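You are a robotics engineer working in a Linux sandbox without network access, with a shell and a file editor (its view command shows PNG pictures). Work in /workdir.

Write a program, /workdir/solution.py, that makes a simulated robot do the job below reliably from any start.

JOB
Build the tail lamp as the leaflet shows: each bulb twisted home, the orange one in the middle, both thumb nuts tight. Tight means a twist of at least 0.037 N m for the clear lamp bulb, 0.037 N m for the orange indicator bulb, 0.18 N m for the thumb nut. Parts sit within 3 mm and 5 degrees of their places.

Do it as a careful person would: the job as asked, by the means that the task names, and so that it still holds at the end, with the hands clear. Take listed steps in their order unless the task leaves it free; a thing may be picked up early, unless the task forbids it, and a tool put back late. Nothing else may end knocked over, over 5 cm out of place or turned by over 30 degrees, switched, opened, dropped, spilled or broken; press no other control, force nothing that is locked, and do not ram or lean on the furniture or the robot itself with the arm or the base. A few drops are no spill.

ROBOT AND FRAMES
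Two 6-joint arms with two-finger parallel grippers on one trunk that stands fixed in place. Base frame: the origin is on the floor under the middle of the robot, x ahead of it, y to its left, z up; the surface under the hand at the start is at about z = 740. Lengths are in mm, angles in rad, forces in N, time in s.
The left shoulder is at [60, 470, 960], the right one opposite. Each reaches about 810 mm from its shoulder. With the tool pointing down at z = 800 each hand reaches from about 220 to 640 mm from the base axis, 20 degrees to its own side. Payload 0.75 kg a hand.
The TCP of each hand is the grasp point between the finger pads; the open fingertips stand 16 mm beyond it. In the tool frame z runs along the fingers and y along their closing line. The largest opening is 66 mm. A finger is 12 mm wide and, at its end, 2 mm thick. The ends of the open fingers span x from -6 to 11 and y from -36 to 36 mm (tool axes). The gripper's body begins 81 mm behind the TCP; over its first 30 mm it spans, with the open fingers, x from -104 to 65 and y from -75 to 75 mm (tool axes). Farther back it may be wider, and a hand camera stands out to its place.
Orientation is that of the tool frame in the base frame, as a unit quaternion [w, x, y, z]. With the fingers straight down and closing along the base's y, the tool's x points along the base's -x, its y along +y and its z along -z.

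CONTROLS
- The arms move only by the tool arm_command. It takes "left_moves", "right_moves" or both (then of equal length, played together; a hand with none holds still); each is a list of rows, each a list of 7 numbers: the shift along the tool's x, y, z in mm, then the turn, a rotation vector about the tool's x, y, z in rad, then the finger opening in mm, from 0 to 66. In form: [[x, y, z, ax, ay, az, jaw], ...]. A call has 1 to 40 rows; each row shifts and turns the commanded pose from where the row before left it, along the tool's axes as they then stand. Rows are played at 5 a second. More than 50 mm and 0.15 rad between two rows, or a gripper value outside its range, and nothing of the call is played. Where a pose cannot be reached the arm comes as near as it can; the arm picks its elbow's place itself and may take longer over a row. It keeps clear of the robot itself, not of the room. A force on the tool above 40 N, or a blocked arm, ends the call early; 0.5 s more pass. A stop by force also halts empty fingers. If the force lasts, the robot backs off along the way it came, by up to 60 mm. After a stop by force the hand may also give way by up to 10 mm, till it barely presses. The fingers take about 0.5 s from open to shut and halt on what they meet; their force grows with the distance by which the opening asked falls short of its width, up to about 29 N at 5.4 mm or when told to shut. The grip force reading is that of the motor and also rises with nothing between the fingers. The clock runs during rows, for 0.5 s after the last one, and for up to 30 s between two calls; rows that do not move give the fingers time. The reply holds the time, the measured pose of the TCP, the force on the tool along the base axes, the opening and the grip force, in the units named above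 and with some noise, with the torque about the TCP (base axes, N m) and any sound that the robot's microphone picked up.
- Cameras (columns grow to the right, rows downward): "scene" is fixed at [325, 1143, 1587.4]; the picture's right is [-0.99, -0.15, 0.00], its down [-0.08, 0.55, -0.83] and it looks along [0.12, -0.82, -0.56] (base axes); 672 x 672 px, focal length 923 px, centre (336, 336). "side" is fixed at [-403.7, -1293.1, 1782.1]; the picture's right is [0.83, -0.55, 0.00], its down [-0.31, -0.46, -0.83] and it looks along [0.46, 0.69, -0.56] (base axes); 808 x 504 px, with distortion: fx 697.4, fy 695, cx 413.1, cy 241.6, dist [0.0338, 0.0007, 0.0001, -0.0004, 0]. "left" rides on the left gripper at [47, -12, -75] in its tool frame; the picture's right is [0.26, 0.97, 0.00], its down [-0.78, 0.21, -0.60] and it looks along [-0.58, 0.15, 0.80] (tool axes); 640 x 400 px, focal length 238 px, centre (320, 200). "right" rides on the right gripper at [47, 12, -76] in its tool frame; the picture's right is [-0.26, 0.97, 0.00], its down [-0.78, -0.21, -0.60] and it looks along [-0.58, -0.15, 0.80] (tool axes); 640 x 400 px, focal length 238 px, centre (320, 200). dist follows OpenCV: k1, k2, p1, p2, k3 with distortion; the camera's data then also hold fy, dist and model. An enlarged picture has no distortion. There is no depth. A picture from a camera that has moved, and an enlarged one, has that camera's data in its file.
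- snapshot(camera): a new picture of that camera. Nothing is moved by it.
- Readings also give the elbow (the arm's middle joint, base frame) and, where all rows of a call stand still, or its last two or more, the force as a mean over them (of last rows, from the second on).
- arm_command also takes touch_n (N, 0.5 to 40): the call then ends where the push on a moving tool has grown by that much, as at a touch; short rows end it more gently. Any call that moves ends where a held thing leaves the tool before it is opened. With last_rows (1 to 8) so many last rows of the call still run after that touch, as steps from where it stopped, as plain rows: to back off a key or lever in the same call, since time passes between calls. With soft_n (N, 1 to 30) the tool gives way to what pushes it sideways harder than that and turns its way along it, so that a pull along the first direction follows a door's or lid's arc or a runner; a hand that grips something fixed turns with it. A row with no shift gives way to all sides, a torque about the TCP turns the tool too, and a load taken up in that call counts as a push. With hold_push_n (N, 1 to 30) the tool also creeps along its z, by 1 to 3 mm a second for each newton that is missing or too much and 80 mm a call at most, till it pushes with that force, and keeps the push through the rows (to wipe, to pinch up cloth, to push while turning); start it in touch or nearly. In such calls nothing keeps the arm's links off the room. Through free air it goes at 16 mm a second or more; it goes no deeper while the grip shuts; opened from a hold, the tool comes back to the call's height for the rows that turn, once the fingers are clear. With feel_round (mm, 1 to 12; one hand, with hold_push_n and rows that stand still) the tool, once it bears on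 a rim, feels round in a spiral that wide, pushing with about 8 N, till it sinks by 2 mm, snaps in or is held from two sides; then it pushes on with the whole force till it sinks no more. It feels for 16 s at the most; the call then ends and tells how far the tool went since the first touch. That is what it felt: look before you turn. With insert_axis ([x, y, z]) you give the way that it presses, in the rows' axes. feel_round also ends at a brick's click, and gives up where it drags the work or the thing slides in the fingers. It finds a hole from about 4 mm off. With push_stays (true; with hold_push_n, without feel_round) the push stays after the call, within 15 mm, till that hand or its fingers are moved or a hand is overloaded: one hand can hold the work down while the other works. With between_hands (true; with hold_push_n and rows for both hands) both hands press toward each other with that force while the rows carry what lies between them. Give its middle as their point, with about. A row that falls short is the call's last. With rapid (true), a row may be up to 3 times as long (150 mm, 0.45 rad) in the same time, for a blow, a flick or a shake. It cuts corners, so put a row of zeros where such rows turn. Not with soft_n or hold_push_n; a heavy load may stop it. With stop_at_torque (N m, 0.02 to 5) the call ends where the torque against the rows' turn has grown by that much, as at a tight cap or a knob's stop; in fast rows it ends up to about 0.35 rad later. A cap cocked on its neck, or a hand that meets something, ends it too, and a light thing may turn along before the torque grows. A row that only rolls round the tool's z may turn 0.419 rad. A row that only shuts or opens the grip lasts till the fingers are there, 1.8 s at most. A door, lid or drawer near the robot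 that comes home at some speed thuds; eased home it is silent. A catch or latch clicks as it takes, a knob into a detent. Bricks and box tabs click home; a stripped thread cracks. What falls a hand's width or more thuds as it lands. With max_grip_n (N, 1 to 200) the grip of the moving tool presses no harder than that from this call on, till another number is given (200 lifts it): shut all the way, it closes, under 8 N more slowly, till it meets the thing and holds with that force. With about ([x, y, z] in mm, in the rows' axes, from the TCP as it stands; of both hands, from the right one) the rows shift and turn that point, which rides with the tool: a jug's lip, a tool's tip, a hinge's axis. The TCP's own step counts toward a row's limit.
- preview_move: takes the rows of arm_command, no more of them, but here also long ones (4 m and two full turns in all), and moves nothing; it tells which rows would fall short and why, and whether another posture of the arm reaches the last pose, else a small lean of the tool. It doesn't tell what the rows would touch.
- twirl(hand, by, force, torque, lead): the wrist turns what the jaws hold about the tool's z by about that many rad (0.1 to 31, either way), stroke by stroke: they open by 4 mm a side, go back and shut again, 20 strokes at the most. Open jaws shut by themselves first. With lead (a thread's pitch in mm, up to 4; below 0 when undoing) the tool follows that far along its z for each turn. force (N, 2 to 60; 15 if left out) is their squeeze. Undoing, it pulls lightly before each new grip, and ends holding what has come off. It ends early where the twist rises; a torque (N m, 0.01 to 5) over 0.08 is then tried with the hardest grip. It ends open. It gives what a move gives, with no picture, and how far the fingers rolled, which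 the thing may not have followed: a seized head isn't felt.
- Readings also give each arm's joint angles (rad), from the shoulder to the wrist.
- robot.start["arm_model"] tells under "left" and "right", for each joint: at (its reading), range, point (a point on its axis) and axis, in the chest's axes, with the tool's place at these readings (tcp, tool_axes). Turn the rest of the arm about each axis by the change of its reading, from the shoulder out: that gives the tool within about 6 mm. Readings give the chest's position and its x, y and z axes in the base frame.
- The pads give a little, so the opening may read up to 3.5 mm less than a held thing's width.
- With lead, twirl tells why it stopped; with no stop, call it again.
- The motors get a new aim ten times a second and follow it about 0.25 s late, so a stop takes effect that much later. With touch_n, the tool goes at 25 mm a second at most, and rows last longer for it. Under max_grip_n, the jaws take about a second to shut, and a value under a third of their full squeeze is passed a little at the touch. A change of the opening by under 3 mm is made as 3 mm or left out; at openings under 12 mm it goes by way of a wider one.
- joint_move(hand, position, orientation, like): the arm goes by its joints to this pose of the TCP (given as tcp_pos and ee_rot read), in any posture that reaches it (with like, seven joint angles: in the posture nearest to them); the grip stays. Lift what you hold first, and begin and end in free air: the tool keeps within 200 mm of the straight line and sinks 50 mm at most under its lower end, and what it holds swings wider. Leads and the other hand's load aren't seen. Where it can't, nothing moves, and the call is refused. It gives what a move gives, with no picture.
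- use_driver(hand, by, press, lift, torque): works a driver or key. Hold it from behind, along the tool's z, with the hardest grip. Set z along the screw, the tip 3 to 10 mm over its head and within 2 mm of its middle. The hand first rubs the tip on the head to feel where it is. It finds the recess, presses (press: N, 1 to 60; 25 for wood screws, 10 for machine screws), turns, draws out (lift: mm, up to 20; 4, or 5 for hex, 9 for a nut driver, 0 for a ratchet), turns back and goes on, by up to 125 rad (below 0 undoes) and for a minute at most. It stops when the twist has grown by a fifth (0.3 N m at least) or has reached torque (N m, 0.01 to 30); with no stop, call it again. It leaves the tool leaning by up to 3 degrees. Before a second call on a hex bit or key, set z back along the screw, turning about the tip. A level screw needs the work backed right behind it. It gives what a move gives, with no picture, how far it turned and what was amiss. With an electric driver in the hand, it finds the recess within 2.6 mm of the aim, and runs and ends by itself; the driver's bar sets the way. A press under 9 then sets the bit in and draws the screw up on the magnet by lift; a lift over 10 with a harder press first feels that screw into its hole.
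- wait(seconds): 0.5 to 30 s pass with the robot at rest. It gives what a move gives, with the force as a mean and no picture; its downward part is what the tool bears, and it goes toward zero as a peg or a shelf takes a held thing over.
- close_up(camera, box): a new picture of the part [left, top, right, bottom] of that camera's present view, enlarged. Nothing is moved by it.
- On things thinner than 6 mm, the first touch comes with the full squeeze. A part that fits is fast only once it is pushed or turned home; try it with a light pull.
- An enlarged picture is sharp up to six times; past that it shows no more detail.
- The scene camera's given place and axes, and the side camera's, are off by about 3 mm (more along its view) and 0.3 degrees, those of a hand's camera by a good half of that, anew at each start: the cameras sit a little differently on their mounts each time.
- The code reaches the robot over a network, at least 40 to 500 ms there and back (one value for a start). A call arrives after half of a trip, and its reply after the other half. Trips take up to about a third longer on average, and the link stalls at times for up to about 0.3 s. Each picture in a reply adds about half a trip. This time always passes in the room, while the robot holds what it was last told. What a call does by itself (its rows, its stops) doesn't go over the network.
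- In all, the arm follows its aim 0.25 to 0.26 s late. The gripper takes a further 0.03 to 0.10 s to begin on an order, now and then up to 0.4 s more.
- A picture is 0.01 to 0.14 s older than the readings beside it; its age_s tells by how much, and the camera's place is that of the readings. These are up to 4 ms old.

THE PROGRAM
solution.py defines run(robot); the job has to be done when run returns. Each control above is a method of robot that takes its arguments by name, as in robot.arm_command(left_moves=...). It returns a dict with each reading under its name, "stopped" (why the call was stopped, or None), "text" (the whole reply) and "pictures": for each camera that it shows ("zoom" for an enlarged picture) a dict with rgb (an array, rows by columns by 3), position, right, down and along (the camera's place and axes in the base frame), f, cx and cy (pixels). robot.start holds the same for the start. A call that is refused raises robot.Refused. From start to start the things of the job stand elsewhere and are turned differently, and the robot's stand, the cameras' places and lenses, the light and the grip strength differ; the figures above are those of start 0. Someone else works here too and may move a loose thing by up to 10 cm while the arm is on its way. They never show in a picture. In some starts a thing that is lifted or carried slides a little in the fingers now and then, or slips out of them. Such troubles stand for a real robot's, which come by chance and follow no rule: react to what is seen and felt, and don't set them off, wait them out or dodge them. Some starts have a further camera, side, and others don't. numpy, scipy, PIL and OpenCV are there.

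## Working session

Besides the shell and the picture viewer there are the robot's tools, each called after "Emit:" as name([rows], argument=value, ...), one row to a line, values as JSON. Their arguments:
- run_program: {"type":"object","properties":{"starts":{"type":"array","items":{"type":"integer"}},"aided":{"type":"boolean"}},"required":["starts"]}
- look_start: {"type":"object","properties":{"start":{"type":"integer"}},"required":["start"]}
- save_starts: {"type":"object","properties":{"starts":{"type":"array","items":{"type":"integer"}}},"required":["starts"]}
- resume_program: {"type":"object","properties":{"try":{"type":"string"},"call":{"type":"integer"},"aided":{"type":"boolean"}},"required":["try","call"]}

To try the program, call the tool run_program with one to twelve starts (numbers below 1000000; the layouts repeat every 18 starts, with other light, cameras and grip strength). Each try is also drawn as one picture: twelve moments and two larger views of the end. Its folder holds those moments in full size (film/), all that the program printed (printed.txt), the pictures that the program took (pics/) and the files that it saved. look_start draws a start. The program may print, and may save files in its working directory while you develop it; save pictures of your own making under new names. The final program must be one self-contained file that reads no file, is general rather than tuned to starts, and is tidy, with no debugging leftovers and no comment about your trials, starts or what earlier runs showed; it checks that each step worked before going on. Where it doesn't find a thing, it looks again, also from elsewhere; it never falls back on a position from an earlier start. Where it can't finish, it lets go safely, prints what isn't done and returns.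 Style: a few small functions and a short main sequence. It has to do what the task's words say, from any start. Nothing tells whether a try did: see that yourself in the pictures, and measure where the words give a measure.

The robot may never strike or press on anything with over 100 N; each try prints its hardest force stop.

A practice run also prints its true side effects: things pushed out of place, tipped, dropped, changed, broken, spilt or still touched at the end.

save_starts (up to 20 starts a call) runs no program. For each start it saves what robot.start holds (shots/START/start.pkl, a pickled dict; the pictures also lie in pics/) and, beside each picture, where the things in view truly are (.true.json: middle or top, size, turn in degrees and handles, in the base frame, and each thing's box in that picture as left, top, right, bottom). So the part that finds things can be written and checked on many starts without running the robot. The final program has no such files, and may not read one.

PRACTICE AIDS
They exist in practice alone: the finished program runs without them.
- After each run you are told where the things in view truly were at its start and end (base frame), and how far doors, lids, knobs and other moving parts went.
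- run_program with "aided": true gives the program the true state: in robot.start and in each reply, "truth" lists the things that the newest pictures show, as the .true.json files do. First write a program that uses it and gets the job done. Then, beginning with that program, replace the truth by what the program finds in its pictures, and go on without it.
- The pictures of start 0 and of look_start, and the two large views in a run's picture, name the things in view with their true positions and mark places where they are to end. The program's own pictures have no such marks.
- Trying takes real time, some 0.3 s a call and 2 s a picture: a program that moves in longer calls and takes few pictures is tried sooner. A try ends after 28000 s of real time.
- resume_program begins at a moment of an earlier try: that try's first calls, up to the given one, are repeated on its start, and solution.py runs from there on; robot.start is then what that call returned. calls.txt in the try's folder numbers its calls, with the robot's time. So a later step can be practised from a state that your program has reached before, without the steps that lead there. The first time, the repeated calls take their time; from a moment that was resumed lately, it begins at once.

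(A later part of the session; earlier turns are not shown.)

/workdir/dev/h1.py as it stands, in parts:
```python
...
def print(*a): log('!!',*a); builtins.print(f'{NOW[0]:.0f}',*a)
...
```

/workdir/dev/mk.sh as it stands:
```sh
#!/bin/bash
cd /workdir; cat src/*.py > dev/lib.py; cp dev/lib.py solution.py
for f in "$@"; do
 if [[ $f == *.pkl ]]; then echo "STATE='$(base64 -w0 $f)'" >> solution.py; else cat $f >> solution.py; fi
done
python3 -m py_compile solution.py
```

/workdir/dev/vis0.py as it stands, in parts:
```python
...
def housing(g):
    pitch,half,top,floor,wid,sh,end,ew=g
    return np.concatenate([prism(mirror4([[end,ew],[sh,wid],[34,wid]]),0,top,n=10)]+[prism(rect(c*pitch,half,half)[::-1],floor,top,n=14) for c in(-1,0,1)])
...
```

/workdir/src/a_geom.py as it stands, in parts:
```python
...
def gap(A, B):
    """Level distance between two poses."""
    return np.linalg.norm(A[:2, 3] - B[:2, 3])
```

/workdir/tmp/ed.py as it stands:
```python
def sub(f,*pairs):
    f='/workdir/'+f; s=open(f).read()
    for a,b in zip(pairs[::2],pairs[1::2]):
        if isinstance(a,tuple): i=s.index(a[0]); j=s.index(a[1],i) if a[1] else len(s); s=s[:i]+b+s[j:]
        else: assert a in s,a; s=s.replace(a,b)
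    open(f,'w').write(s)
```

```bash
cd /workdir && cat src/h_steps.py src/i_main.py dev/h1.py
```

```text
# ---------------------------------------------------------------- taking and putting

IN_HAND = (2, 0.3, 2, 0.05, 0.15, 0.03)
ON_THE_RIM = [twist([3 * i, 3 * j, 2.4 * (i * i + j * j), 0.08 * j, -0.08 * i, 0]) for i in (-1, 0, 1) for j in (-1, 0, 1)]


def seen(part, fit):
    if fit.quality < 0.38:
        raise Trouble(f"the {part.name} is not seen where it should be")
    return fit.pose


def refit_load(arm):
    """Sees how the part now sits in the fingers."""
    part = arm.load
    view = arm.look(part.pose[:3, 3], part.kind.zoom)
    guesses = [shift(0, 0, -slid) @ arm.tcp @ about(PAD[:3, 3], turn(Y * swung)) @ arm.in_hand
               for slid in (0, 5) for swung in (0, -0.2, 0.2)]
    part.pose = seen(part, best_fit(part.kind.shape, [view], guesses, IN_HAND, 4, arm.tcp))
    arm.in_hand = inverse(arm.tcp) @ part.pose


def bare(bench, views, newest):
    """Masks the parts in the lamp and the newest one, so that the views show only the housing."""
    covering = [part for part in bench.parts if part.seated or part is newest]
    return masked(views, [part for part in covering if not (part.kind is BEZELS and bench.housing.kind is LAMPS)])


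def locate_lamp(bench):
    for part in bench.parts:
        if part.seated:
            part.pose = None
    locate(bench, bench.housing)
    bench.move_lamp(bench.housing.pose)


def grip(arm, part, squeeze):
    set_jaw(arm, 0, max_grip_n=squeeze)
    if abs(arm.width - part.kind.width) > 4:
        raise Trouble(f"the fingers closed to {arm.width} mm on what should be the {part.name}")


def release(arm, play=12):
    arm.unload()
    set_jaw(arm, min(arm.width + play, OPEN))
    rise(arm, 40)


def pick(bench, arm, part, hold):
    kind = part.kind
    take_turn(bench, arm).jaw = opening(kind)
    travel(bench, arm, part.pose @ hold, 12)
    part.pose = seen(part, Fit(kind.shape, [arm.look(part.pose[:3, 3], kind.zoom)], part.pose))
    descend(arm, part.pose @ hold, 1.2)
    in_hand = inverse(arm.tcp) @ part.pose
    in_hand[1, 3] = inverse(hold)[1, 3]
    grip(arm, part, kind.squeeze)
    arm.load, arm.in_hand = part, in_hand
    rise(arm, 30)
    refit_load(arm)


def easiest(bench, arm, poses):
    """Tells at which of some poses the hand can best put its load."""
    cost = Effort(bench, overlap=5)(arm, poses @ inverse(arm.in_hand), arm.width + 5)
    if not np.isfinite(cost).any():
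        raise Trouble(f"the {arm.load.name} cannot be put in place as it is held")
    return np.argmin(cost + np.linalg.norm(poses[:, :2, 3] - arm.load.pose[:2, 3], axis=1) / 50)


def put_down(bench, arm, spots):
    spots = np.concatenate(spots[:, None] @ arm.load.kind.sides)
    T = spots[easiest(bench, arm, spots)] @ inverse(arm.in_hand)
    travel(bench, arm, T)
    lower(arm, T)
    release(arm)


def fetch(bench, part, seats):
    """Gets a part into a hand that can take it to one of its seats, changing the grip on the way if need be."""
    for _ in range(5):
        locate(bench, part)
        arm, side, hold, spot = plan(bench, part, bench.housing.pose @ seats)
        part.pose = part.pose @ side
        pick(bench, arm, part, hold)
        if spot is None:
            return arm
        put_down(bench, arm, spot[None])
    raise Trouble(f"no grip gets the {part.name} to its place")


def bring(bench, part, seats):
    """Carries a part to just over one of its seats. Gives the arm and the pose of that seat."""
    arm = fetch(bench, part, seats)
    seat = seats[easiest(bench, arm, bench.housing.pose @ seats)]
    travel(bench, arm, bench.housing.pose @ seat @ inverse(arm.in_hand), 16)
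    refit_load(arm)
    fit = Fit(bench.housing.kind.shape, bare(bench, [arm.look()], part), bench.housing.pose, (1, 1, .3, .003, .003, .005), 2)
    if fit.count > 80:
        bench.move_lamp(seen(bench.housing, fit))
    return arm, bench.housing.pose @ seat


def sits(bench, arm, part, proud=0.0):
    """Looks from two sides whether the part sits level at its home, or stands proud of it by so much."""
    part.pose = bench.housing.pose @ shift(0, 0, proud) @ part.home
    whole, close = two_views(bench, arm, part.kind, part.pose)
    lamp = track(bench.housing.kind, bare(bench, whole, part), bench.housing.pose)
    if lamp.quality > 0.6:
        bench.move_lamp(lamp.pose)
    else:
        locate_lamp(bench)
    home = bench.housing.pose @ shift(0, 0, proud) @ part.home
    guesses = [home, shift(0, 0, 4) @ home, *(home @ T for T in ON_THE_RIM if part.kind is LENSES)]
    fit = best_fit(part.kind.shape, close, guesses, (4, 4, 4, 0.1, 0.1, 0.05), 3)
    if fit.quality < 0.38:
        return False
    part.pose = fit.pose
    return gap(part.pose, home) < 4.5 and np.abs(apply(part.pose - home, part.kind.boxes[0])[:, 2]).max() < 2.7


# ---------------------------------------------------------------- the steps of the job

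def insert_bulb(bench, bulb):
    arm, seat = bring(bench, bulb, shift(0, 0, 1.5) @ bulb.home @ yaws(24))
    descend(arm, shift(0, 0, 17) @ seat @ inverse(arm.in_hand), 0.6)
    if lower(arm, seat @ inverse(arm.in_hand)) > 6:
        raise Trouble(f"the {bulb.name} does not go into its socket")
    release(arm, 14)
    return arm


def seat_lens(bench, lens):
    """Dips one corner of the lens into its pocket, slides it into the pocket's corner and lets the rest sink."""
    arm, seat = bring(bench, lens, lens.home @ yaws(2))
    x, y = np.copysign(1, -inverse(arm.in_hand)[:2, 2])
    corner = np.array([x, y, 0]) * 31.6
    tipped = about(corner, turn(unit(np.cross(Z, corner)) * 8 * DEG)) @ inverse(arm.in_hand)
    descend(arm, seat @ shift(-2.5 * x, -2.5 * y, 8) @ tipped)
    settle(arm, seat @ shift(-2.5 * x, -2.5 * y, 1) @ tipped, 1, 1)
    shove(arm, seat @ shift(1.6 * x, 1.6 * y, 1) @ tipped, (seat[:3, :2] * (x, y)).T)
    release(arm)
    return arm


def lay_bezel(bench, bezel):
    """Sets the bezel over the tops of the lenses, down which it slides."""
    arm, seat = bring(bench, bezel, shift(0, 0, 64) @ yaws(2))
    descend(arm, seat @ inverse(arm.in_hand), 0.8)
    lower(arm, shift(0, 0, -7.5) @ seat @ inverse(arm.in_hand))
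    release(arm, 4.5)
    bench.housing.kind = LAMPS
    return arm


def start_nut(bench, nut):
    arm, seat = bring(bench, nut, shift(0, 0, 7.5) @ nut.home @ yaws(24))
    hover = seat @ inverse(arm.in_hand)
    travel(bench, arm, shift(*-20 * unit(hover[:2, 0]), 40) @ hover)
    stud = flat(*seat[:2, 3], 0)
    view = arm.look(apply(stud, Z * STUD_TOP), 2.5)
    view.hide(apply(nut.pose, NUT.solids[0]))
    guesses = [stud, *(shift(x, y, 0) @ stud for x, y in circle(3, sides=6))]
    seat[:2, 3] = seen(bench.housing, best_fit(STUD, [view], guesses, LEVEL, 2))[:2, 3]
    descend(arm, shift(0, 0, 11) @ seat @ inverse(arm.in_hand), 0.6)
    if lower(arm, seat @ inverse(arm.in_hand)) > 3.5:
        raise Trouble("the nut does not go on to its stud")
    release(arm, 10)
    return arm


def mount(bench, part):
    """Puts a part in its place, unless a second look shows that the last try got it there."""
    put, proud = {BULBS: (insert_bulb, 1), LENSES: (seat_lens, 0), BEZELS: (lay_bezel, 0), NUTS: (start_nut, 7.5)}[part.kind]
    home = bench.housing.pose @ part.home
    there = part.pose is not None and gap(part.pose, home) < 8 and sits(bench, bench.nearest_arm(home[:3, 3]), part, proud)
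    if not (there or sits(bench, put(bench, part), part, proud)):
        raise Trouble(f"the {part.name} does not sit in its place")
    part.seated = True


KNOB_LEVEL, KNOB_JAW = 44.0, 38.0


def steady(bench, arm):
    """Holds the housing by the stud, or the nut on it, at the arm's own end, leaning out of the other hand's way."""
    nut = max(bench.all(NUTS), key=lambda nut: (bench.housing.pose @ nut.home)[1, 3] * arm.outward)
    poses = bench.housing.pose @ shift(nut.home[0, 3], 0, KNOB_LEVEL) @ grips(yaws(12))
    outward = -poses[:, :3, 2] @ bench.housing.pose[:3, 0] * np.sign(nut.home[0, 3])
    take_turn(bench, arm).jaw = opening(NUTS)
    cost = Effort(bench, nut if nut.seated else None)(arm, poses, arm.jaw) - 8 * np.minimum(outward, 0.55)
    travel(bench, arm, poses[cost.argmin()], 12)
    descend(arm, poses[cost.argmin()])
    set_jaw(arm, 0, max_grip_n=15)
    if arm.width < 4:
        raise Trouble("the fingers missed the stud")


def stroke_range(bench, arm, part):
    """Where the hand begins a stroke round a part, and how far it can roll from there.

    A hand that has to lean to reach the part rolls only while it closes nearly along its lean.
    """
    other, effort, rolls = bench.other(arm), Effort(bench, part), np.arange(-2.7, 2.71, 0.1)
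    knob, obstacle = flat(*part.pose[:2, 3], 0, KNOB_LEVEL), apply(other.tcp, other.bulk())
    for lean in np.arange(0, 25, 1.5) * DEG:
        T = knob @ turn(unit(np.cross(Z, arm.shoulder - knob[:3, 3])) * lean) @ DOWN @ shift(0, 0, -PAD[2, 3])
        poses = np.array([T @ turn(Z * roll) for roll in rolls - arm.joints(T)[5]])
        clearance = np.linalg.norm(spread(poses, GRIPPER_BODY)[:, :, None] - obstacle, axis=-1).min((1, 2))
        usable = (np.isfinite(effort(arm, poses, KNOB_JAW)) & (arm.strain(poses) < 4.5) & (clearance > 40)
                  & (lean * (1 - np.abs(np.sin(rolls))) < 1.6 * DEG))
        runs = np.flatnonzero(np.diff(np.r_[0, usable, 0])).reshape(-1, 2)
        first, end = max(runs, key=np.ptp, default=(0, 0))
        if end - first > 6:
            return poses[first], rolls[end - 1] - rolls[first]
    raise Trouble(f"no hand can twist the {part.name}")


def roll(arm, angle):
    """Turns the hand about its own axis, and tells the torque that holds it back."""
    drive(arm, [arm.aim @ turn(Z * angle * share) for share in (0.5, 1)], rest=3)
    return arm.torque


def stroke(arm, part, anchor, angles, firm):
    """Grips a part, presses it down at its anchor, turns it and rolls back open. Tells whether it stuck."""
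    grip(arm, part, 200 if part.kind is NUTS else 25)
    glide(arm, shift(*np.clip(anchor - part.pose[:2, 3], -2, 2), -1.5) @ arm.tcp)
    before = part.turned
    for angle in angles:
        part.turned += angle
        if stuck := roll(arm, angle) > firm:
            break
    set_jaw(arm, KNOB_JAW)
    relax(arm)
    roll(arm, before - part.turned)
    return stuck


def centred(arm, part, T, rises=(0,)):
    """The tool pose T, shifted as far as the part is now seen from where it was."""
    view, before = arm.look(part.pose[:3, 3], 2), part.pose
    guesses = [flat(*before[:2, 3], 0, before[2, 3] + rise - TABLE) for rise in rises]
    part.pose = seen(part, best_fit(part.kind.shape, [view], guesses, (3, 3, 2, 0.003, 0.003, 0.1)))
    return shift(*(part.pose - before)[:2, 3], 0) @ T


def screw(arm, part, start, length):
    """Turns a part until it has stuck under two grips. Near home the strokes are short, as slipping fingers creep off."""
    firm = np.median([roll(arm, 0.125) for _ in range(5)]) + 0.17
    roll(arm, -0.625)
    free_run, stuck = 37.0 if part.kind is NUTS else 1.1, []
    limit, anchor = max(free_run, part.turned) + 9, part.pose[:2, 3]
    while sum(stuck[-3:]) < 2:
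        if part.turned > limit:
            raise Trouble(f"the {part.name} turns without getting tight")
        start, left = centred(arm, part, start), free_run - part.turned
        settle(arm, start, 1, 2)
        stuck.append(stroke(arm, part, anchor, [min(left, length)] if left > 0.3 else [0.125] * 3, firm))


def tighten(bench, part):
    """One hand twists a bulb or a nut home while the other steadies the housing."""
    arm = bench.nearest_arm(apply(bench.housing.pose, 20 * part.home[0, 3] * X))
    steady(bench, bench.other(arm))
    part.pose = bench.housing.pose @ part.home
    start, length = stroke_range(bench, arm, part)
    arm.jaw = KNOB_JAW
    travel(bench, arm, start @ turn(Z * length / 2), 12)
    start = centred(arm, part, start, (0, 4, 8))
    descend(arm, start, 2)
    screw(arm, part, start, length)
    rise(arm, 40)
    release(bench.other(arm))
    if not sits(bench, arm, part):
        raise Trouble(f"the {part.name} is not all the way home")
# ---------------------------------------------------------------- the job

def let_go(bench):
    """Frees both hands; what they carry is put down on the bench."""
    for arm in bench.arms:
        if arm.load:
            put_down(bench, arm, free_spots(bench, arm.load))
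        elif arm.jaw == 0:
            release(arm)


def attempt(bench, step, part):
    """Does a step; after trouble it frees the hands, finds the lamp anew and tries again."""
    for again in range(6):
        bench.variety = min(again, 3)
        try:
            let_go(bench)
            if again and part is not bench.housing:
                locate_lamp(bench)
            step(bench, part)
            return True
        except (Trouble, bench.robot.Refused) as trouble:
            print(f"{step.__name__}, {part.name}: {trouble}")
    return False


def leaflet(bench):
    return [(survey, bench.housing),
            *((step, bulb) for bulb in bench.all(BULBS) for step in (mount, tighten)),
            *((mount, part) for part in bench.all(LENSES) + bench.all(BEZELS)),
            *((step, nut) for nut in bench.all(NUTS) for step in (mount, tighten))]


def leave(bench, housing):
    for arm in bench.arms:
        park(bench, arm)


def run(robot):
    bench = Bench(robot)
    steps = leaflet(bench)
    while steps and attempt(bench, *steps[0]):
        steps.pop(0)
    attempt(bench, leave, bench.housing)
    for step, part in steps:
        print(f"Not done: {step.__name__} the {part.name}")

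# ---- dev tracing
import pickle, time, builtins, sys, base64, traceback
LOG=open('log.txt','a'); G=globals(); B=[None]; NOW=[0]; TRUTH={}
def log(*a): builtins.print(f'{NOW[0]:6.0f}',*a,file=LOG,flush=True)
def print(*a): log('!!',*a); builtins.print(f'{NOW[0]:.0f}',*a)
np.set_printoptions(precision=1,suppress=True,linewidth=200)
def dv(A,B): return untwist(inverse(A)@B)*[1,1,1,57.3,57.3,57.3]
def wrap(owner,name):
    def deco(f):
        old=G[name] if owner is None else getattr(owner,name)
        def new(*a,**k): return f(old,*a,**k)
        new.__name__=name
        G.__setitem__(name,new) if owner is None else setattr(owner,name,new)
    return deco
@wrap(View,'__init__')
def _(old,self,picture,camera): old(self,picture,camera); self.raw={k:picture[k] for k in('rgb','f','cx','cy')}
@wrap(Fit,'__init__')
def _(old,self,shape,views,guess,*a,**k): old(self,shape,views,guess,*a,**k); self.shape,self.views,self.guess,self.opts=shape,views,guess,(a,k); FITS[:]=[self]
NP=[0]; SH=dict(HOUSING=HOUSING,BEZEL=BEZEL,BLOCK=BLOCK,NUT=NUT,STUD=STUD,LAMP=LAMP,LENS=LENS,BULB=BULB)
def keep(tag,fit):
    NP[0]+=1; sh=[k for k,v in G.items() if v is fit.shape][0]
    pickle.dump(dict(shape=sh,pose=fit.pose,guess=fit.guess,opts=fit.opts,q=fit.quality,truth=TRUTH.get('t'),views=[({**v.raw,'rgb':cv2.imencode('.png',v.raw['rgb'])[1]},v.camera,np.packbits(v.free>0)) for v in fit.views]),open(f'f{NP[0]:03d}_{tag}_{sh}.pk','wb'))
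    return f'#{NP[0]}'
def near(name,T):
    ts=[t for t in TRUTH.get('t') or [] if t['name'].split()[-1]==name.split()[-1]]
    t=min(ts,key=lambda t:np.linalg.norm(t['centre']-T[:3,3]),default=None)
    return '' if t is None else f"true {np.array(t['centre'])} y{t['yaw']:.0f} t{t['tilt']}"
class Spy:
    def __init__(s,r): s.r,s.start,s.Refused,s.n=r,r.start,r.Refused,0
    def __getattr__(s,name):
        def call(**k):
            r=getattr(s.r,name)(**k); s.n+=1; NOW[0]=r.get('time_s',NOW[0])
            if r.get('truth') and r.get('pictures'): TRUTH['t']=r['truth']
            x=' '.join(l for l in r['text'].split('\n') if any(w in l.lower() for w in('sound','heard','thud','crack','click')))
            if x or r.get('stopped'): log('  ~~',r.get('stopped'),x[:200])
            return r
        return call
@wrap(None,'seen')
def _(old,part,fit,*a):
    who=sys._getframe(2).f_code.co_name
    log(f'  {who} {part.name} q{fit.quality:.2f} n{fit.support:.0f} at',fit.pose[:3,3],'d',dv(fit.guess if part.pose is None or fit.shape is STUD else part.pose,fit.pose),near(part.name,fit.pose),keep(who,fit)); return old(part,fit,*a)
FITS=[]
@wrap(None,'sits')
def _(old,bench,arm,part,*a):
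    r=old(bench,arm,part,*a); fit=FITS[-1]
    log(f'  sits {r} {part.name} q{fit.quality:.2f} n{fit.support:.0f} at',fit.pose[:3,3],'d',dv(fit.guess,fit.pose),near(part.name,fit.pose),keep('sits',fit)); return r
@wrap(None,'track')
def _(old,kind,views,T,*a):
    fit=old(kind,views,T,*a)
    if not a: log(f'  track q{fit.quality:.2f} n{fit.support:.0f} d',dv(T,fit.pose),near('housing',fit.pose),keep('track',fit))
    return fit
@wrap(None,'candidates')
def _(old,kind,views,*a,**k):
    r=old(kind,views,*a,**k)
    if len(views)==1: log('  cand',[n for n,v in G.items() if v is kind][0],r[0][1].pose[:2,3],' '.join(f'{s:.2f}/{f.quality:.2f}' for s,f in r[:3]),keep('cand',r[0][1]))
    return r
@wrap(None,'plan')
def _(old,bench,part,seats):
    r=arm,side,hold,spot=old(bench,part,seats); log('  plan',arm.side,'q',arm.joints(part.pose@side@hold),'lean',np.degrees(np.arccos(-(part.pose@hold)[2,2]-1e-9)).round(),None if spot is None else spot[:2,3]); return r
@wrap(None,'settle')
def _(old,arm,T,*a):
    n=arm.robot.n
    try: return old(arm,T,*a)
    finally:
        if a[:2]!=(2,9) and arm.robot.n>n or arm.robot.n>n+6: log(f'    settle {arm.side} {arm.robot.n-n}x',arm.miss(T)*[1,1,1,57,57,57],'Fz',arm.push)
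@wrap(None,'lower')
def _(old,arm,T): r=old(arm,T); log('  lower',arm.miss(T)*[1,1,1,57,57,57],'Fz',arm.push,'q',arm.joints(T)); return r
@wrap(None,'shove')
def _(old,arm,T,w): n=arm.robot.n; old(arm,T,w); m=arm.miss(T); log(f'  shove {arm.robot.n-n}x',w@m[:3],m[2:]*[1,57,57,57],'Fz',arm.push)
@wrap(None,'glide')
def _(old,arm,T): m=arm.miss(T); old(arm,T); log('    glide',m[:3],'->',arm.miss(T)[:3])
@wrap(None,'set_jaw')
def _(old,arm,jaw,**k):
    old(arm,jaw,**k)
    if jaw==0 and not ROLL: log('  grip',arm.side,arm.width,arm.reply[arm.side+'_grip_force'])
ROLL=[]
@wrap(None,'roll')
def _(old,arm,a): r=old(arm,a); ROLL.append(f'{r*100:.0f}'+(f'(w{arm.width} g{arm.reply[arm.side+"_grip_force"]})' if ROLL[-1:]==['|'] else '')); return r
@wrap(None,'stroke')
def _(old,arm,*a):
    start=arm.tcp; ROLL.append('|')
    try: return old(arm,*a)
    finally: log('   stroke',' '.join(ROLL),arm.miss(start)[:3]); ROLL.clear()
@wrap(None,'stroke_range')
def _(old,bench,arm,part): r=old(bench,arm,part); log('  range',arm.side,arm.joints(r[0]),round(r[1],1),'lean',np.degrees(np.arccos(-r[0][2,2]-1e-9)).round()); return r
@wrap(None,'calibrate')
def _(old,bench,arm,s): r=old(bench,arm,s); log('  cal',arm.side,len(r),arm.errors[JOINT_LINKS]/DEG); return r
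def dump(bench,k):
    d=dict(k=k,arms=[{n:v for n,v in a.__dict__.items() if n not in('robot','reply','load')} for a in bench.arms],parts=[(p.pose,p.seated) for p in bench.parts],b={n:getattr(bench,n) for n in('front','back','heading')},lamp=bench.housing.kind is LAMPS,pics={k:{**p,'rgb':p['rgb'].shape} for k,p in bench.robot.start['pictures'].items()},model=bench.robot.start['arm_model'])
    bench.robot.wait(seconds=.5); pickle.dump(d,open(f'step{k}.pkl','wb'))
@wrap(Bench,'__init__')
def _(old,bench,robot):
    robot=Spy(robot); B[0]=bench
    if 'STATE' not in G: return old(bench,robot)
    d=pickle.loads(base64.b64decode(STATE)); robot.start['arm_model']=d['model']; robot.start['pictures']={k:{**p,'rgb':np.zeros(p['rgb'],np.uint8)} for k,p in d['pics'].items()}
    old(bench,robot); bench.__dict__.update(d['b']); G['FIRST']=d['k']
    for a,x in zip(bench.arms,d['arms']): a.__dict__.update(x)
    for p,x in zip(bench.parts,d['parts']): p.pose,p.seated=x
    if d['lamp']: bench.housing.kind=LAMPS
@wrap(None,'attempt')
def _(old,bench,step,part):
    k=(leaflet(bench)+[(step,part)]).index((step,part))
    if k<G.get('FIRST',0) or 15>k>G.get('LAST',99): return True
    if k: dump(bench,k)
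    import resource; log(f'== {k} {step.__name__} {part.name} (call {bench.robot.n}) {resource.getrusage(0).ru_maxrss>>10}MB')
    try: return old(bench,step,part)
    except Exception: log(traceback.format_exc()); raise
```

```bash
cd /workdir && cat tmp/ed.py; grep -h -B4 -A1 "does not go" runs/043_*/log.txt | cut -c1-220; echo; grep -h " lower" runs/043_*/log.txt | cut -c1-140 | head -70
```

```text
def sub(f,*pairs):
    f='/workdir/'+f; s=open(f).read()
    for a,b in zip(pairs[::2],pairs[1::2]):
        if isinstance(a,tuple): i=s.index(a[0]); j=s.index(a[1],i) if a[1] else len(s); s=s[:i]+b+s[j:]
        else: assert a in s,a; s=s.replace(a,b)
    open(f,'w').write(s)
  1804     glide [  5.8 -14.9   0. ] -> [-3.4 -3.1 -0.9]
  1808     glide [  0.3  -0.6 -22. ] -> [ 0.5  0.7 -0.4]
  1811     settle right 3x [ 0.5 -0.1  0.8 -0.1  0.  -0.3] Fz 1.8
  1818   lower [-0.8 -0.9 -3.7 -0.5  0.1 -0.1] Fz 11.5 q [ 0.6  0.9  1.3  0.6  0.8 -1.6]
  1818 !! mount, nut: the nut does not go on to its stud
  1830   lower [-2.7 -2.6 -4.  -0.6  0.3  0.1] Fz 8.0 q [ 0.7  0.9  1.5  0.8  0.7 -2. ]
--
   712     glide [-2.8  0.7  0. ] -> [0.3 1.  1.5]
   714     glide [  0.3   1.  -10.7] -> [ 0.5  0.3 -2.1]
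   716     settle right 2x [ 0.3 -0.2 -0.4  0.1 -0.1 -0.1] Fz 0.3
   725   lower [-2.8  0.3 -8.7  0.   0.4  0.1] Fz 8.4 q [ 1.   1.   1.2 -0.8  0.8 -1.6]
   725 !! mount, orange bulb: the orange bulb does not go into its socket
   746   lower [ 0.9  1.1  0.4  0.4 -0.  -0.2] Fz 3.2 q [ 0.7  0.9  1.5  1.4  0.6 -2.1]
--
  1967     glide [-10.  14.   0.] -> [-2.1 -1.2  1.2]
  1970     glide [ -0.7  -0.4 -28.1] -> [ 0.9 -0.7  0.9]
  1977     settle right 5x [-0.2  0.5  0.7  0.3  0.2  0.1] Fz -1.6
  1985   lower [-0.9 -1.2 -5.4 -0.   0.3  0.2] Fz 10.3 q [0.6 0.9 1.3 0.2 1.  1.3]
  1985 !! mount, nut: the nut does not go on to its stud
  2000   lower [ 0.6  0.2 -0.1  0.  -0.3 -0. ] Fz 0.4 q [ 0.6  0.8  1.6  0.1  0.9 -0. ]
--
   940     glide [-3.1 -0.6  0. ] -> [0.2 2.9 8.5]
   943     glide [ 0.4  0.7 -7.4] -> [-0.1 -0.8 -2.9]
   951     settle right 6x [ 0.  -0.1  0.3  0.1 -0.2  0.1] Fz -2.7
   962   lower [ -0.4  -0.9 -11.1  -0.3   0.2   0.1] Fz 9.9 q [ 1.2  1.2  0.8 -0.9  0.7 -1.8]
   962 !! mount, clear bulb: the clear bulb does not go into its socket
   976   lower [ 1.2  1.9  0.8  0.4 -0.3 -0.1] Fz 0.9 q [ 0.9  1.1  1.1  0.8  0.8 -1.7]

   492   lower [ 1.2 -0.5  1.1  0.2 -0.3 -0.2] Fz 3.9 q [ 0.8  1.2  0.8  0.3  0.5 -0.5]
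   719   lower [ 1.2  0.9 -0.1  0.1 -0.3 -0.2] Fz 2.5 q [ 0.5  1.   1.2  0.1  1.  -2.2]
   773   lower [ 0.5  0.   0.5  0.1  0.1 -0. ] Fz 3.2 q [ 1.   1.1  1.  -0.8  0.6  1.2]
  1004   lower [ 0.5  1.   0.5  0.2 -0.2  0.2] Fz 2.6 q [0.5 1.1 1.1 1.2 0.9 1.2]
  1555   lower [-0.9  0.1 -1.7  0.2  0.4  0.2] Fz 5.1 q [ 0.5  1.1  1.1 -0.8  0.7  1.5]
  1598   lower [-0.7 -0.4 -0.5 -0.   0.1  0.1] Fz 0.3 q [ 0.3  1.2  0.7 -0.1  1.1 -2.3]
  1676   lower [ 0.6  1.1 -0.3  0.1 -0.1  0.4] Fz 4.3 q [ 0.6  1.2  0.9 -0.4  0.7 -2.3]
  1725   lower [ 0.   0.1 -0.8 -0.2 -0.1 -0.1] Fz 1.2 q [ 0.6  1.3  0.7 -0.4  0.8  0.8]
  1778   lower [-0.3  0.6 -0.1 -0.1  0.  -0.1] Fz 3.3 q [ 0.6  1.3  0.7 -0.4  0.8 -2.3]
  1843   lower [ 0.6  1.1 -0.2  0.3 -0.5  0.4] Fz 5.1 q [ 0.7  1.2  0.9 -0.6  0.6 -2.1]
  1895   lower [-0.4 -0.2 -0.3 -0.2  0.1  0.2] Fz 3.8 q [ 0.6  1.3  0.7 -0.4  0.8 -2.3]
  1974   lower [-0.2  0.4 -0.7  0.1 -0.1  0.1] Fz 0.6 q [ 0.5  1.1  1.  -0.4  0.6 -2.4]
  2010   lower [-1.2 -0.7 -0.4 -0.1  0.3  0. ] Fz -0.1 q [ 0.5  1.3  0.5 -0.1  1.1 -2.7]
  2097   lower [-1.1 -1.  -1.  -0.3  0.2 -0.1] Fz -0.9 q [ 0.6  1.3  0.7 -0.4  0.8  0.8]
  2162   lower [ 0.4 -0.6 -0.4  0.   0.1 -0.2] Fz 4.0 q [ 0.7  1.2  0.9 -0.6  0.6 -2.1]
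  2220   lower [ 0.4 -0.5 -0.7  0.2  0.2  0. ] Fz -0.7 q [ 0.7  1.2  0.9 -0.7  0.6  1.1]
  2276   lower [-0.3 -0.3 -0.7 -0.3  0.   0.2] Fz -0.4 q [ 0.6  1.3  0.7 -0.4  0.8  0.8]
  2329   lower [ 0.4 -0.5 -0.   0.1 -0.1 -0.3] Fz 6.3 q [ 0.7  1.2  0.9 -0.6  0.6 -2.1]
  2420   lower [ 0.4 -1.1 -0.2 -0.3 -0.2  0.1] Fz 4.2 q [ 0.7  1.2  0.9 -0.6  0.6 -2.1]
  2486   lower [ 0.2 -1.1 -0.7 -0.1  0.3  0.1] Fz -0.8 q [ 0.7  1.2  0.9 -0.7  0.6  1.1]
  2521   lower [ -1.1   0.2 -49.8   0.2   0.4   0.1] Fz 1.7 q [ 0.7  1.2  0.9 -0.6  0.6 -2.1]
  2571   lower [ 1.   0.  -0.2  0.  -0.2 -0.3] Fz 4.6 q [ 0.6  1.3  0.7 -0.4  0.8 -2.3]
  2626   lower [-0.3 -0.9 -0.2 -0.4 -0.   0.2] Fz 4.4 q [ 0.7  1.2  0.9 -0.6  0.6 -2.1]
  2744   lower [ 0.1 -0.2 -1.  -0.1  0.1  0.2] Fz 3.2 q [ 0.5  1.1  1.  -0.4  0.6  0.8]
  2788   lower [-0.1  1.  -0.4  0.1  0.2 -0. ] Fz -2.3 q [ 0.4  1.2  0.7 -0.1  1.  -2.7]
   539   lower [-0.8 -0.1 -0.5  0.2  0.1 -0.3] Fz -1.5 q [-0.4  0.8  1.6 -0.9  1.1 -0.9]
   776   lower [-0.5 -0.6 -1.1  0.1  0.1  0. ] Fz 1.0 q [0.9 1.2 0.9 0.9 0.7 1.6]
   990   lower [ 0.3  0.1  1.6 -0.1 -0.   0.2] Fz 4.1 q [ 1.3  1.1  1.1 -1.   0.8  1.7]
  1484   lower [ 0.1  0.1 -0.2 -0.1  0.1 -0.1] Fz -0.5 q [-0.8  0.7  1.5  0.   0.9 -0.9]
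  1556   lower [-0.7 -1.2 -0.7 -0.2  0.3  0.1] Fz 0.4 q [ 1.1  1.   1.2  0.4  0.8 -1.5]
  1612   lower [-0.1  0.6 -0.4  0.3 -0.1  0.1] Fz -0.2 q [-0.6  0.6  1.7  0.   1.  -0.2]
  2032   lower [-0.2 -1.  -3.2 -0.2  0.1  0. ] Fz 12.5 q [ 1.1  0.9  1.1 -0.2  1.  -1.7]
   502   lower [ 0.2  0.5 -0.1 -0.  -0.5 -0. ] Fz 4.4 q [ 1.1  1.3  0.7 -0.7  0.6  1.1]
   680   lower [-0.8  0.6  0.3  0.   0.2  0. ] Fz 3.5 q [ 0.8  1.2  0.8  0.9  0.8 -1.3]
   887   lower [ 1.   0.7  1.5 -0.1 -0.2 -0.2] Fz 4.6 q [ 0.7  1.   1.2  1.1  0.7 -1.7]
  1302   lower [-1.2  0.1  1.6 -0.1  0.4  0. ] Fz 1.2 q [-0.7  1.2  0.6 -0.1  1.5 -0.7]
  1355   lower [ 0.2  0.2 -0.5  0.  -0.2 -0. ] Fz 4.3 q [ 1.   1.   1.2  0.2  0.8 -1.2]
  1407   lower [ 0.5 -0.1  1.1 -0.2  0.1 -0.1] Fz 3.7 q [-0.7  0.8  1.3  0.1  1.  -1.3]
  1818   lower [-0.8 -0.9 -3.7 -0.5  0.1 -0.1] Fz 11.5 q [ 0.6  0.9  1.3  0.6  0.8 -1.6]
  1830   lower [-2.7 -2.6 -4.  -0.6  0.3  0.1] Fz 8.0 q [ 0.7  0.9  1.5  0.8  0.7 -2. ]
  1898   lower [ 0.2 -0.4 -0.1 -0.1  0.1 -0.1] Fz 1.9 q [ 0.8  1.   1.  -0.1  1.1  0.4]
   432   lower [-0.3 -0.1 -0.4 -0.1  0.3 -0.1] Fz 3.1 q [ 0.6  0.8  1.6  0.9  1.1 -2.3]
   618   lower [ 0.2  0.4  1.2 -0.   0.1  0.1] Fz 4.0 q [0.6 0.6 1.9 0.2 0.9 1. ]
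   661   lower [ 0.3  0.2  0.8  0.1  0.  -0. ] Fz 4.8 q [ 1.3  0.9  1.5 -0.9  0.9  1.9]
   850   lower [-0.4  1.   0.8  0.   0.1 -0.3] Fz 5.7 q [0.8 1.  1.2 1.  0.9 1.2]
  1226   lower [ 0.4  0.9 -0.1  0.4  0.1 -0. ] Fz 2.9 q [1.  0.8 1.4 0.1 1.  1.2]
  1280   lower [-0.7  2.   1.9  0.2 -0.3  0.3] Fz 5.8 q [0.8 0.7 1.6 0.3 1.1 0.4]
  1666   lower [-0.4 -0.2  0.  -0.1  0.1 -0.1] Fz 0.2 q [1.  1.1 0.9 0.5 0.8 2. ]
   458   lower [-0.4 -0.2  0.1 -0.  -0.2 -0.1] Fz -0.4 q [ 1.1  1.1  1.1 -1.2  0.7  1.8]
   725   lower [-2.8  0.3 -8.7  0.   0.4  0.1] Fz 8.4 q [ 1.   1.   1.2 -0.8  0.8 -1.6]
   746   lower [ 0.9  1.1  0.4  0.4 -0.  -0.2] Fz 3.2 q [ 0.7  0.9  1.5  1.4  0.6 -2.1]
   801   lower [-1.7  1.3  0.8 -0.1 -0.5 -0.1] Fz 4.2 q [ 1.1  1.1  1.3 -1.4  0.9 -1. ]
   994   lower [-0.1  0.5 -0.4  0.1  0.1 -0.2] Fz 3.3 q [0.6 0.9 1.4 0.1 1.1 1.4]
  1037   lower [-0.5  0.7  0.1 -0.3  0.1  0.2] Fz 3.6 q [ 1.   1.   1.3 -1.1  1.   2.1]
  1341   lower [-0.8  0.4 -0.3  0.1  0.   0.1] Fz 2.8 q [-1.   1.   1.  -0.1  1.   0. ]
  1450   lower [-0.4 -0.3 -0.3 -0.1  0.1  0.1] Fz 5.0 q [ 0.6  1.1  1.2 -0.8  0.8  1.7]
  1503   lower [-0.6  0.7 -0.7 -0.  -0.   0.1] Fz 0.7 q [ 0.8  1.   1.  -0.1  1.1 -2.2]
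  1575   lower [ 0.1 -0.2  0.1 -0.1 -0.1 -0.1] Fz 3.0 q [-0.5  1.   1.2 -0.9  0.9  1.6]
  1985   lower [-0.9 -1.2 -5.4 -0.   0.3  0.2] Fz 10.3 q [0.6 0.9 1.3 0.2 1.  1.3]
  2000   lower [ 0.6  0.2 -0.1  0.  -0.3 -0. ] Fz 0.4 q [ 0.6  0.8  1.6  0.1  0.9 -0. ]
  2062   lower [-0.7  0.6  1.4 -0.2  0.   0.2] Fz 7.9 q [0.6 0.8 1.3 0.  1.  1.2]
   475   lower [-0.2  0.2 -0.3 -0.1 -0.   0.1] Fz 1.7 q [ 1.1  1.1  1.1 -0.8  0.7  1.4]
   690   lower [ 0.9  0.4  0.6  0.3  0.1 -0.2] Fz 4.0 q [ 0.8  1.   1.3  0.7  0.8 -2.3]
   752   lower [-0.8 -0.7 -0.2  0.1  0.1 -0.1] Fz 4.8 q [-0.6  1.   1.3 -1.   0.9 -1.2]
   962   lower [ -0.4  -0.9 -11.1  -0.3   0.2   0.1] Fz 9.9 q [ 1.2  1.2  0.8 -0.9  0.7 -1.8]
   976   lower [ 1.2  1.9  0.8  0.4 -0.3 -0.1] Fz 0.9 q [ 0.9  1.1  1.1  0.8  0.8 -1.7]
  1061   lower [ 1.7  0.2  0.8  0.4 -0.1 -0.1] Fz 5.1 q [ 0.9  1.3  0.7  0.8  0.8 -1.4]
  1475   lower [-0.4  0.8 -1.9 -0.2  0.1  0.2] Fz 9.6 q [-0.9  0.9  1.2  0.2  1.   1.7]
  1555   lower [-0.2  1.   0.8 -0.  -0.   0. ] Fz 3.6 q [ 0.8  1.   1.1 -0.2  0.8  0.7]
  2040   lower [ 0.2  0.4  0.8  0.1 -0.1 -0. ] Fz 3.1 q [ 1.1  1.1  1.  -0.   0.9  0.3]
```

```bash
cd /workdir && ls runs/043_start65 | grep -v "^f[0-9]" ; head -c 700 runs/043_start65/calls.txt; grep -l "does not go" runs/043_*/log.txt; grep -B14 "does not go" runs/043_start65/log.txt | cut -c1-200
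```

```text
calls.txt
film
film.png
log.txt
pics
printed.txt
solution.py
step1.pkl
step10.pkl
step11.pkl
step12.pkl
step13.pkl
step14.pkl
step15.pkl
step2.pkl
step3.pkl
step4.pkl
step5.pkl
step6.pkl
step7.pkl
step8.pkl
step9.pkl
1 7.2 s arm_command
2 13.5 s arm_command
3 13.7 s close_up
4 22.5 s arm_command
5 22.6 s snapshot
6 27.1 s arm_command
7 27.3 s snapshot
8 35.1 s arm_command
9 35.3 s snapshot
10 39.1 s arm_command
11 39.2 s snapshot
12 42.8 s arm_command
13 43.0 s snapshot
14 46.9 s arm_command
15 47.0 s snapshot
16 50.9 s arm_command
17 51.1 s snapshot
18 55.7 s arm_command
19 55.8 s snapshot
20 64.1 s arm_command
21 64.2 s snapshot
22 68.7 s arm_command
23 68.9 s snapshot
24 72.7 s arm_command
25 72.9 s snapshot
26 78.0 s arm_command
27 78.1 s snapshot
28 87.3 s arm_command
29 90.4 s arm_command
30 97.4 s arm_command
31 97.5 s snapshot
32 103.3 s arm_command
33 103.5 s snapshot
34 109.8 s arm_command
35 1runs/043_start60/log.txt
runs/043_start65/log.txt
runs/043_start66/log.txt
   688   plan right q [ 0.4  1.1  1.1 -1.1  0.7  2.1] lean 44.0 None
   692   pick orange bulb q0.70 n70 at [ 651.  -299.5  752.9] d [ 0.3  0.2  0.8  0.3  0.1 -0. ] true [ 657. -311.  751.] y2 t80 #31
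   694     glide [0.1 0.1 0. ] -> [-1.6 -0.  -1.3]
   696     glide [ -1.6  -0.  -49.1] -> [ 0.9 -1.1  0.7]
   698     settle right 1x [ 0.1 -0.5 -1.3 -0.   0.1  0.3] Fz 4.9
   700   grip right 24.8 12.8
   702     glide [ 0.  0. 30.] -> [ 0.7 -0.4  0.9]
   702   refit_load orange bulb q0.70 n46 at [ 654.9 -299.5  780.5] d [ 1.7 -0.1 -3.3 -0.8  1.1 -0.3] true [ 659. -310.  781.] y33 t80 #32
   710   refit_load orange bulb q0.72 n48 at [467.1 -45.4 812.9] d [ 0.6  2.4  0.3 -0.  -0.7  0.1] true [463. -52. 804.] y-142 t3 #33
   710   bring housing q0.94 n139 at [464.3 -44.7 740.2] d [ 0.7  0.5  0.1 -0.  -0.1  0.1] true [461. -42. 763.] y-92 t0 #34
   712     glide [-2.8  0.7  0. ] -> [0.3 1.  1.5]
   714     glide [  0.3   1.  -10.7] -> [ 0.5  0.3 -2.1]
   716     settle right 2x [ 0.3 -0.2 -0.4  0.1 -0.1 -0.1] Fz 0.3
   725   lower [-2.8  0.3 -8.7  0.   0.4  0.1] Fz 8.4 q [ 1.   1.   1.2 -0.8  0.8 -1.6]
   725 !! mount, orange bulb: the orange bulb does not go into its socket
--
  1944   plan right q [ 0.6  0.7  1.8  0.   0.8 -0.1] lean 9.0 None
  1950   pick nut q0.74 n64 at [ 349.7 -280.1  739.9] d [-0.4  0.1 -0.   0.   0.   0.1] true [ 347. -286.  748.] y153 t0 #122
  1951     glide [-2.9 -3.1  0. ] -> [ 0.6 -0.6  2.1]
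  1954     glide [  0.6  -0.6 -54.4] -> [ 2.5  1.2 -0. ]
  1955     settle right 1x [ 0.5  0.   0.3  0.2 -0.2  0.2] Fz 3.4
  1957   grip right 26.5 18.4
  1959     glide [ 0.  0. 30.] -> [-0.1  0.6  0. ]
  1959   refit_load nut q0.84 n49 at [ 350.3 -280.6  767.6] d [-0.6  0.1 -1.9 -3.  -0.1  0.4] true [ 347. -286.  778.] y153 t0 #123
  1963   refit_load nut q0.81 n47 at [ 448.2 -177.   817.7] d [-1.1  0.  -0.6  0.5  0.7  0.1] true [ 445. -183.  828.] y64 t3 #124
  1965   start_nut housing q0.90 n47 at [ 450.  -177.6  740. ] d [ 0.  -0.2 -0.  -0.  -0.  -0.2] true [458. -41. 763.] y-94 t0 #125
  1967     glide [-10.  14.   0.] -> [-2.1 -1.2  1.2]
  1970     glide [ -0.7  -0.4 -28.1] -> [ 0.9 -0.7  0.9]
  1977     settle right 5x [-0.2  0.5  0.7  0.3  0.2  0.1] Fz -1.6
  1985   lower [-0.9 -1.2 -5.4 -0.   0.3  0.2] Fz 10.3 q [0.6 0.9 1.3 0.2 1.  1.3]
  1985 !! mount, nut: the nut does not go on to its stud
```

```bash
cd /workdir && grep -B14 "does not go" runs/043_start60/log.txt runs/043_start66/log.txt -h | grep -v glide | cut -c1-200
```

```text
  1774   plan right q [ 0.6  1.1  1.  -0.4  0.6  0.8] lean 27.0 None
  1781   pick nut q0.86 n75 at [ 604.2 -159.9  739.7] d [-1.5  0.1 -0.2  0.   0.  -0.2] true [ 607. -159.  748.] y-141 t0 #110
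  1791     settle right 6x [-0.2 -0.9  0.1 -0.2  0.1  0.1] Fz -6.4
  1793   grip right 26.2 18.2
  1795   refit_load nut q0.76 n41 at [ 602.6 -159.   767.3] d [-0.1 -0.1  0.   3.  -0.2  0.8] true [ 606. -160.  776.] y-140 t0 #111
  1801   refit_load nut q0.80 n44 at [448.6 -93.  790.2] d [-1.   2.2 -0.5  0.4  1.   0. ] true [450. -91. 798.] y-40 t2 #112
  1803   start_nut housing q0.85 n56 at [446.3 -88.3 740. ] d [-1.4 -0.5 -0.   0.  -0.   0. ] true [446.  57. 763.] y-89 t0 #113
  1811     settle right 3x [ 0.5 -0.1  0.8 -0.1  0.  -0.3] Fz 1.8
  1818   lower [-0.8 -0.9 -3.7 -0.5  0.1 -0.1] Fz 11.5 q [ 0.6  0.9  1.3  0.6  0.8 -1.6]
  1818 !! mount, nut: the nut does not go on to its stud
--
   910   plan right q [ 1.1  0.8  1.9 -0.9  0.8  2. ] lean 36.0 None
   916   pick clear bulb q0.84 n87 at [ 330.9 -221.9  753.2] d [ 0.1  0.4 -0.2 -5.8  1.4  1.1] true [ 337. -230.  751.] y-55 t80 #44
   925     settle right 2x [ 0.2 -1.1 -0.8 -0.1  0.5  0.1] Fz 5.3
   927   grip right 24.8 12.6
   929   refit_load clear bulb q0.76 n45 at [ 333.5 -219.9  783. ] d [-0.4 -0.3 -1.   0.1  1.7  0.3] true [ 339. -227.  782.] y-62 t80 #45
   937   refit_load clear bulb q0.72 n41 at [385.6 125.3 812.9] d [ 1.3  1.9  0.7 -0.2 -0.4 -0. ] true [386. 119. 803.] y-180 t2 #46
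   937   bring housing q0.81 n71 at [412.5  63.9 740.3] d [ 0.2 -0.  -0.   0.   0.   0. ] true [417.  50. 763.] y116 t0 #47
   951     settle right 6x [ 0.  -0.1  0.3  0.1 -0.2  0.1] Fz -2.7
   962   lower [ -0.4  -0.9 -11.1  -0.3   0.2   0.1] Fz 9.9 q [ 1.2  1.2  0.8 -0.9  0.7 -1.8]
   962 !! mount, clear bulb: the clear bulb does not go into its socket
```

```bash
cd /workdir && python3 - <<'E'
import sys; sys.path.insert(0,'tmp')
from ed import sub
sub('src/h_steps.py','    if lamp.quality > 0.6:\n','    if lamp.quality > 0.6 and gap(lamp.pose, bench.housing.pose) < 20:\n')
E
grep -h "  track" runs/043_*/log.txt | awk '{print $3,$4}' | sed 's/[qn]//g' | sort -k2 -n | awk '{printf "%s/%s ",$1,$2}'; echo; dev/mk.sh dev/h1.py; python3 -c "
import random
random.seed(5)
print([random.randrange(10,50000)*18+l for l in (2,8,9,10,14,15,0,17,1,3,4,13)])"
```

```text
0.45/29 0.52/32 0.54/33 0.61/33 0.59/36 0.57/40 0.81/42 0.64/49 0.64/49 0.61/51 0.71/66 0.82/67 0.65/86 0.75/89 0.93/90 0.92/95 0.90/97 0.73/99 0.55/100 0.90/102 0.73/104 0.62/108 0.67/111 0.95/118 0.96/123 0.79/125 0.95/125 0.83/132 0.96/135 0.75/137 0.94/138 0.82/139 0.88/141 0.92/145 0.96/151 0.68/169 0.72/171 0.78/172 0.95/193 0.94/199 0.84/213 0.91/259 0.91/265 0.96/294 0.92/295 0.97/300 0.96/303 0.97/314 0.96/316 0.95/324 0.95/330 0.96/337 0.95/344 0.91/350 0.97/394 0.95/403 0.97/421 0.90/424 0.96/424 0.97/437 0.97/441 0.94/446 0.97/450 0.93/459 0.97/463 0.95/471 0.96/475 0.97/488 0.93/495 0.96/497 0.97/501 0.94/502 0.96/509 0.95/514 0.96/528 0.91/544 0.92/545 0.96/556 0.95/588 0.95/640 
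[734978, 301508, 875223, 423118, 814676, 872997, 769338, 625445, 34381, 549453, 293962, 765751]
```

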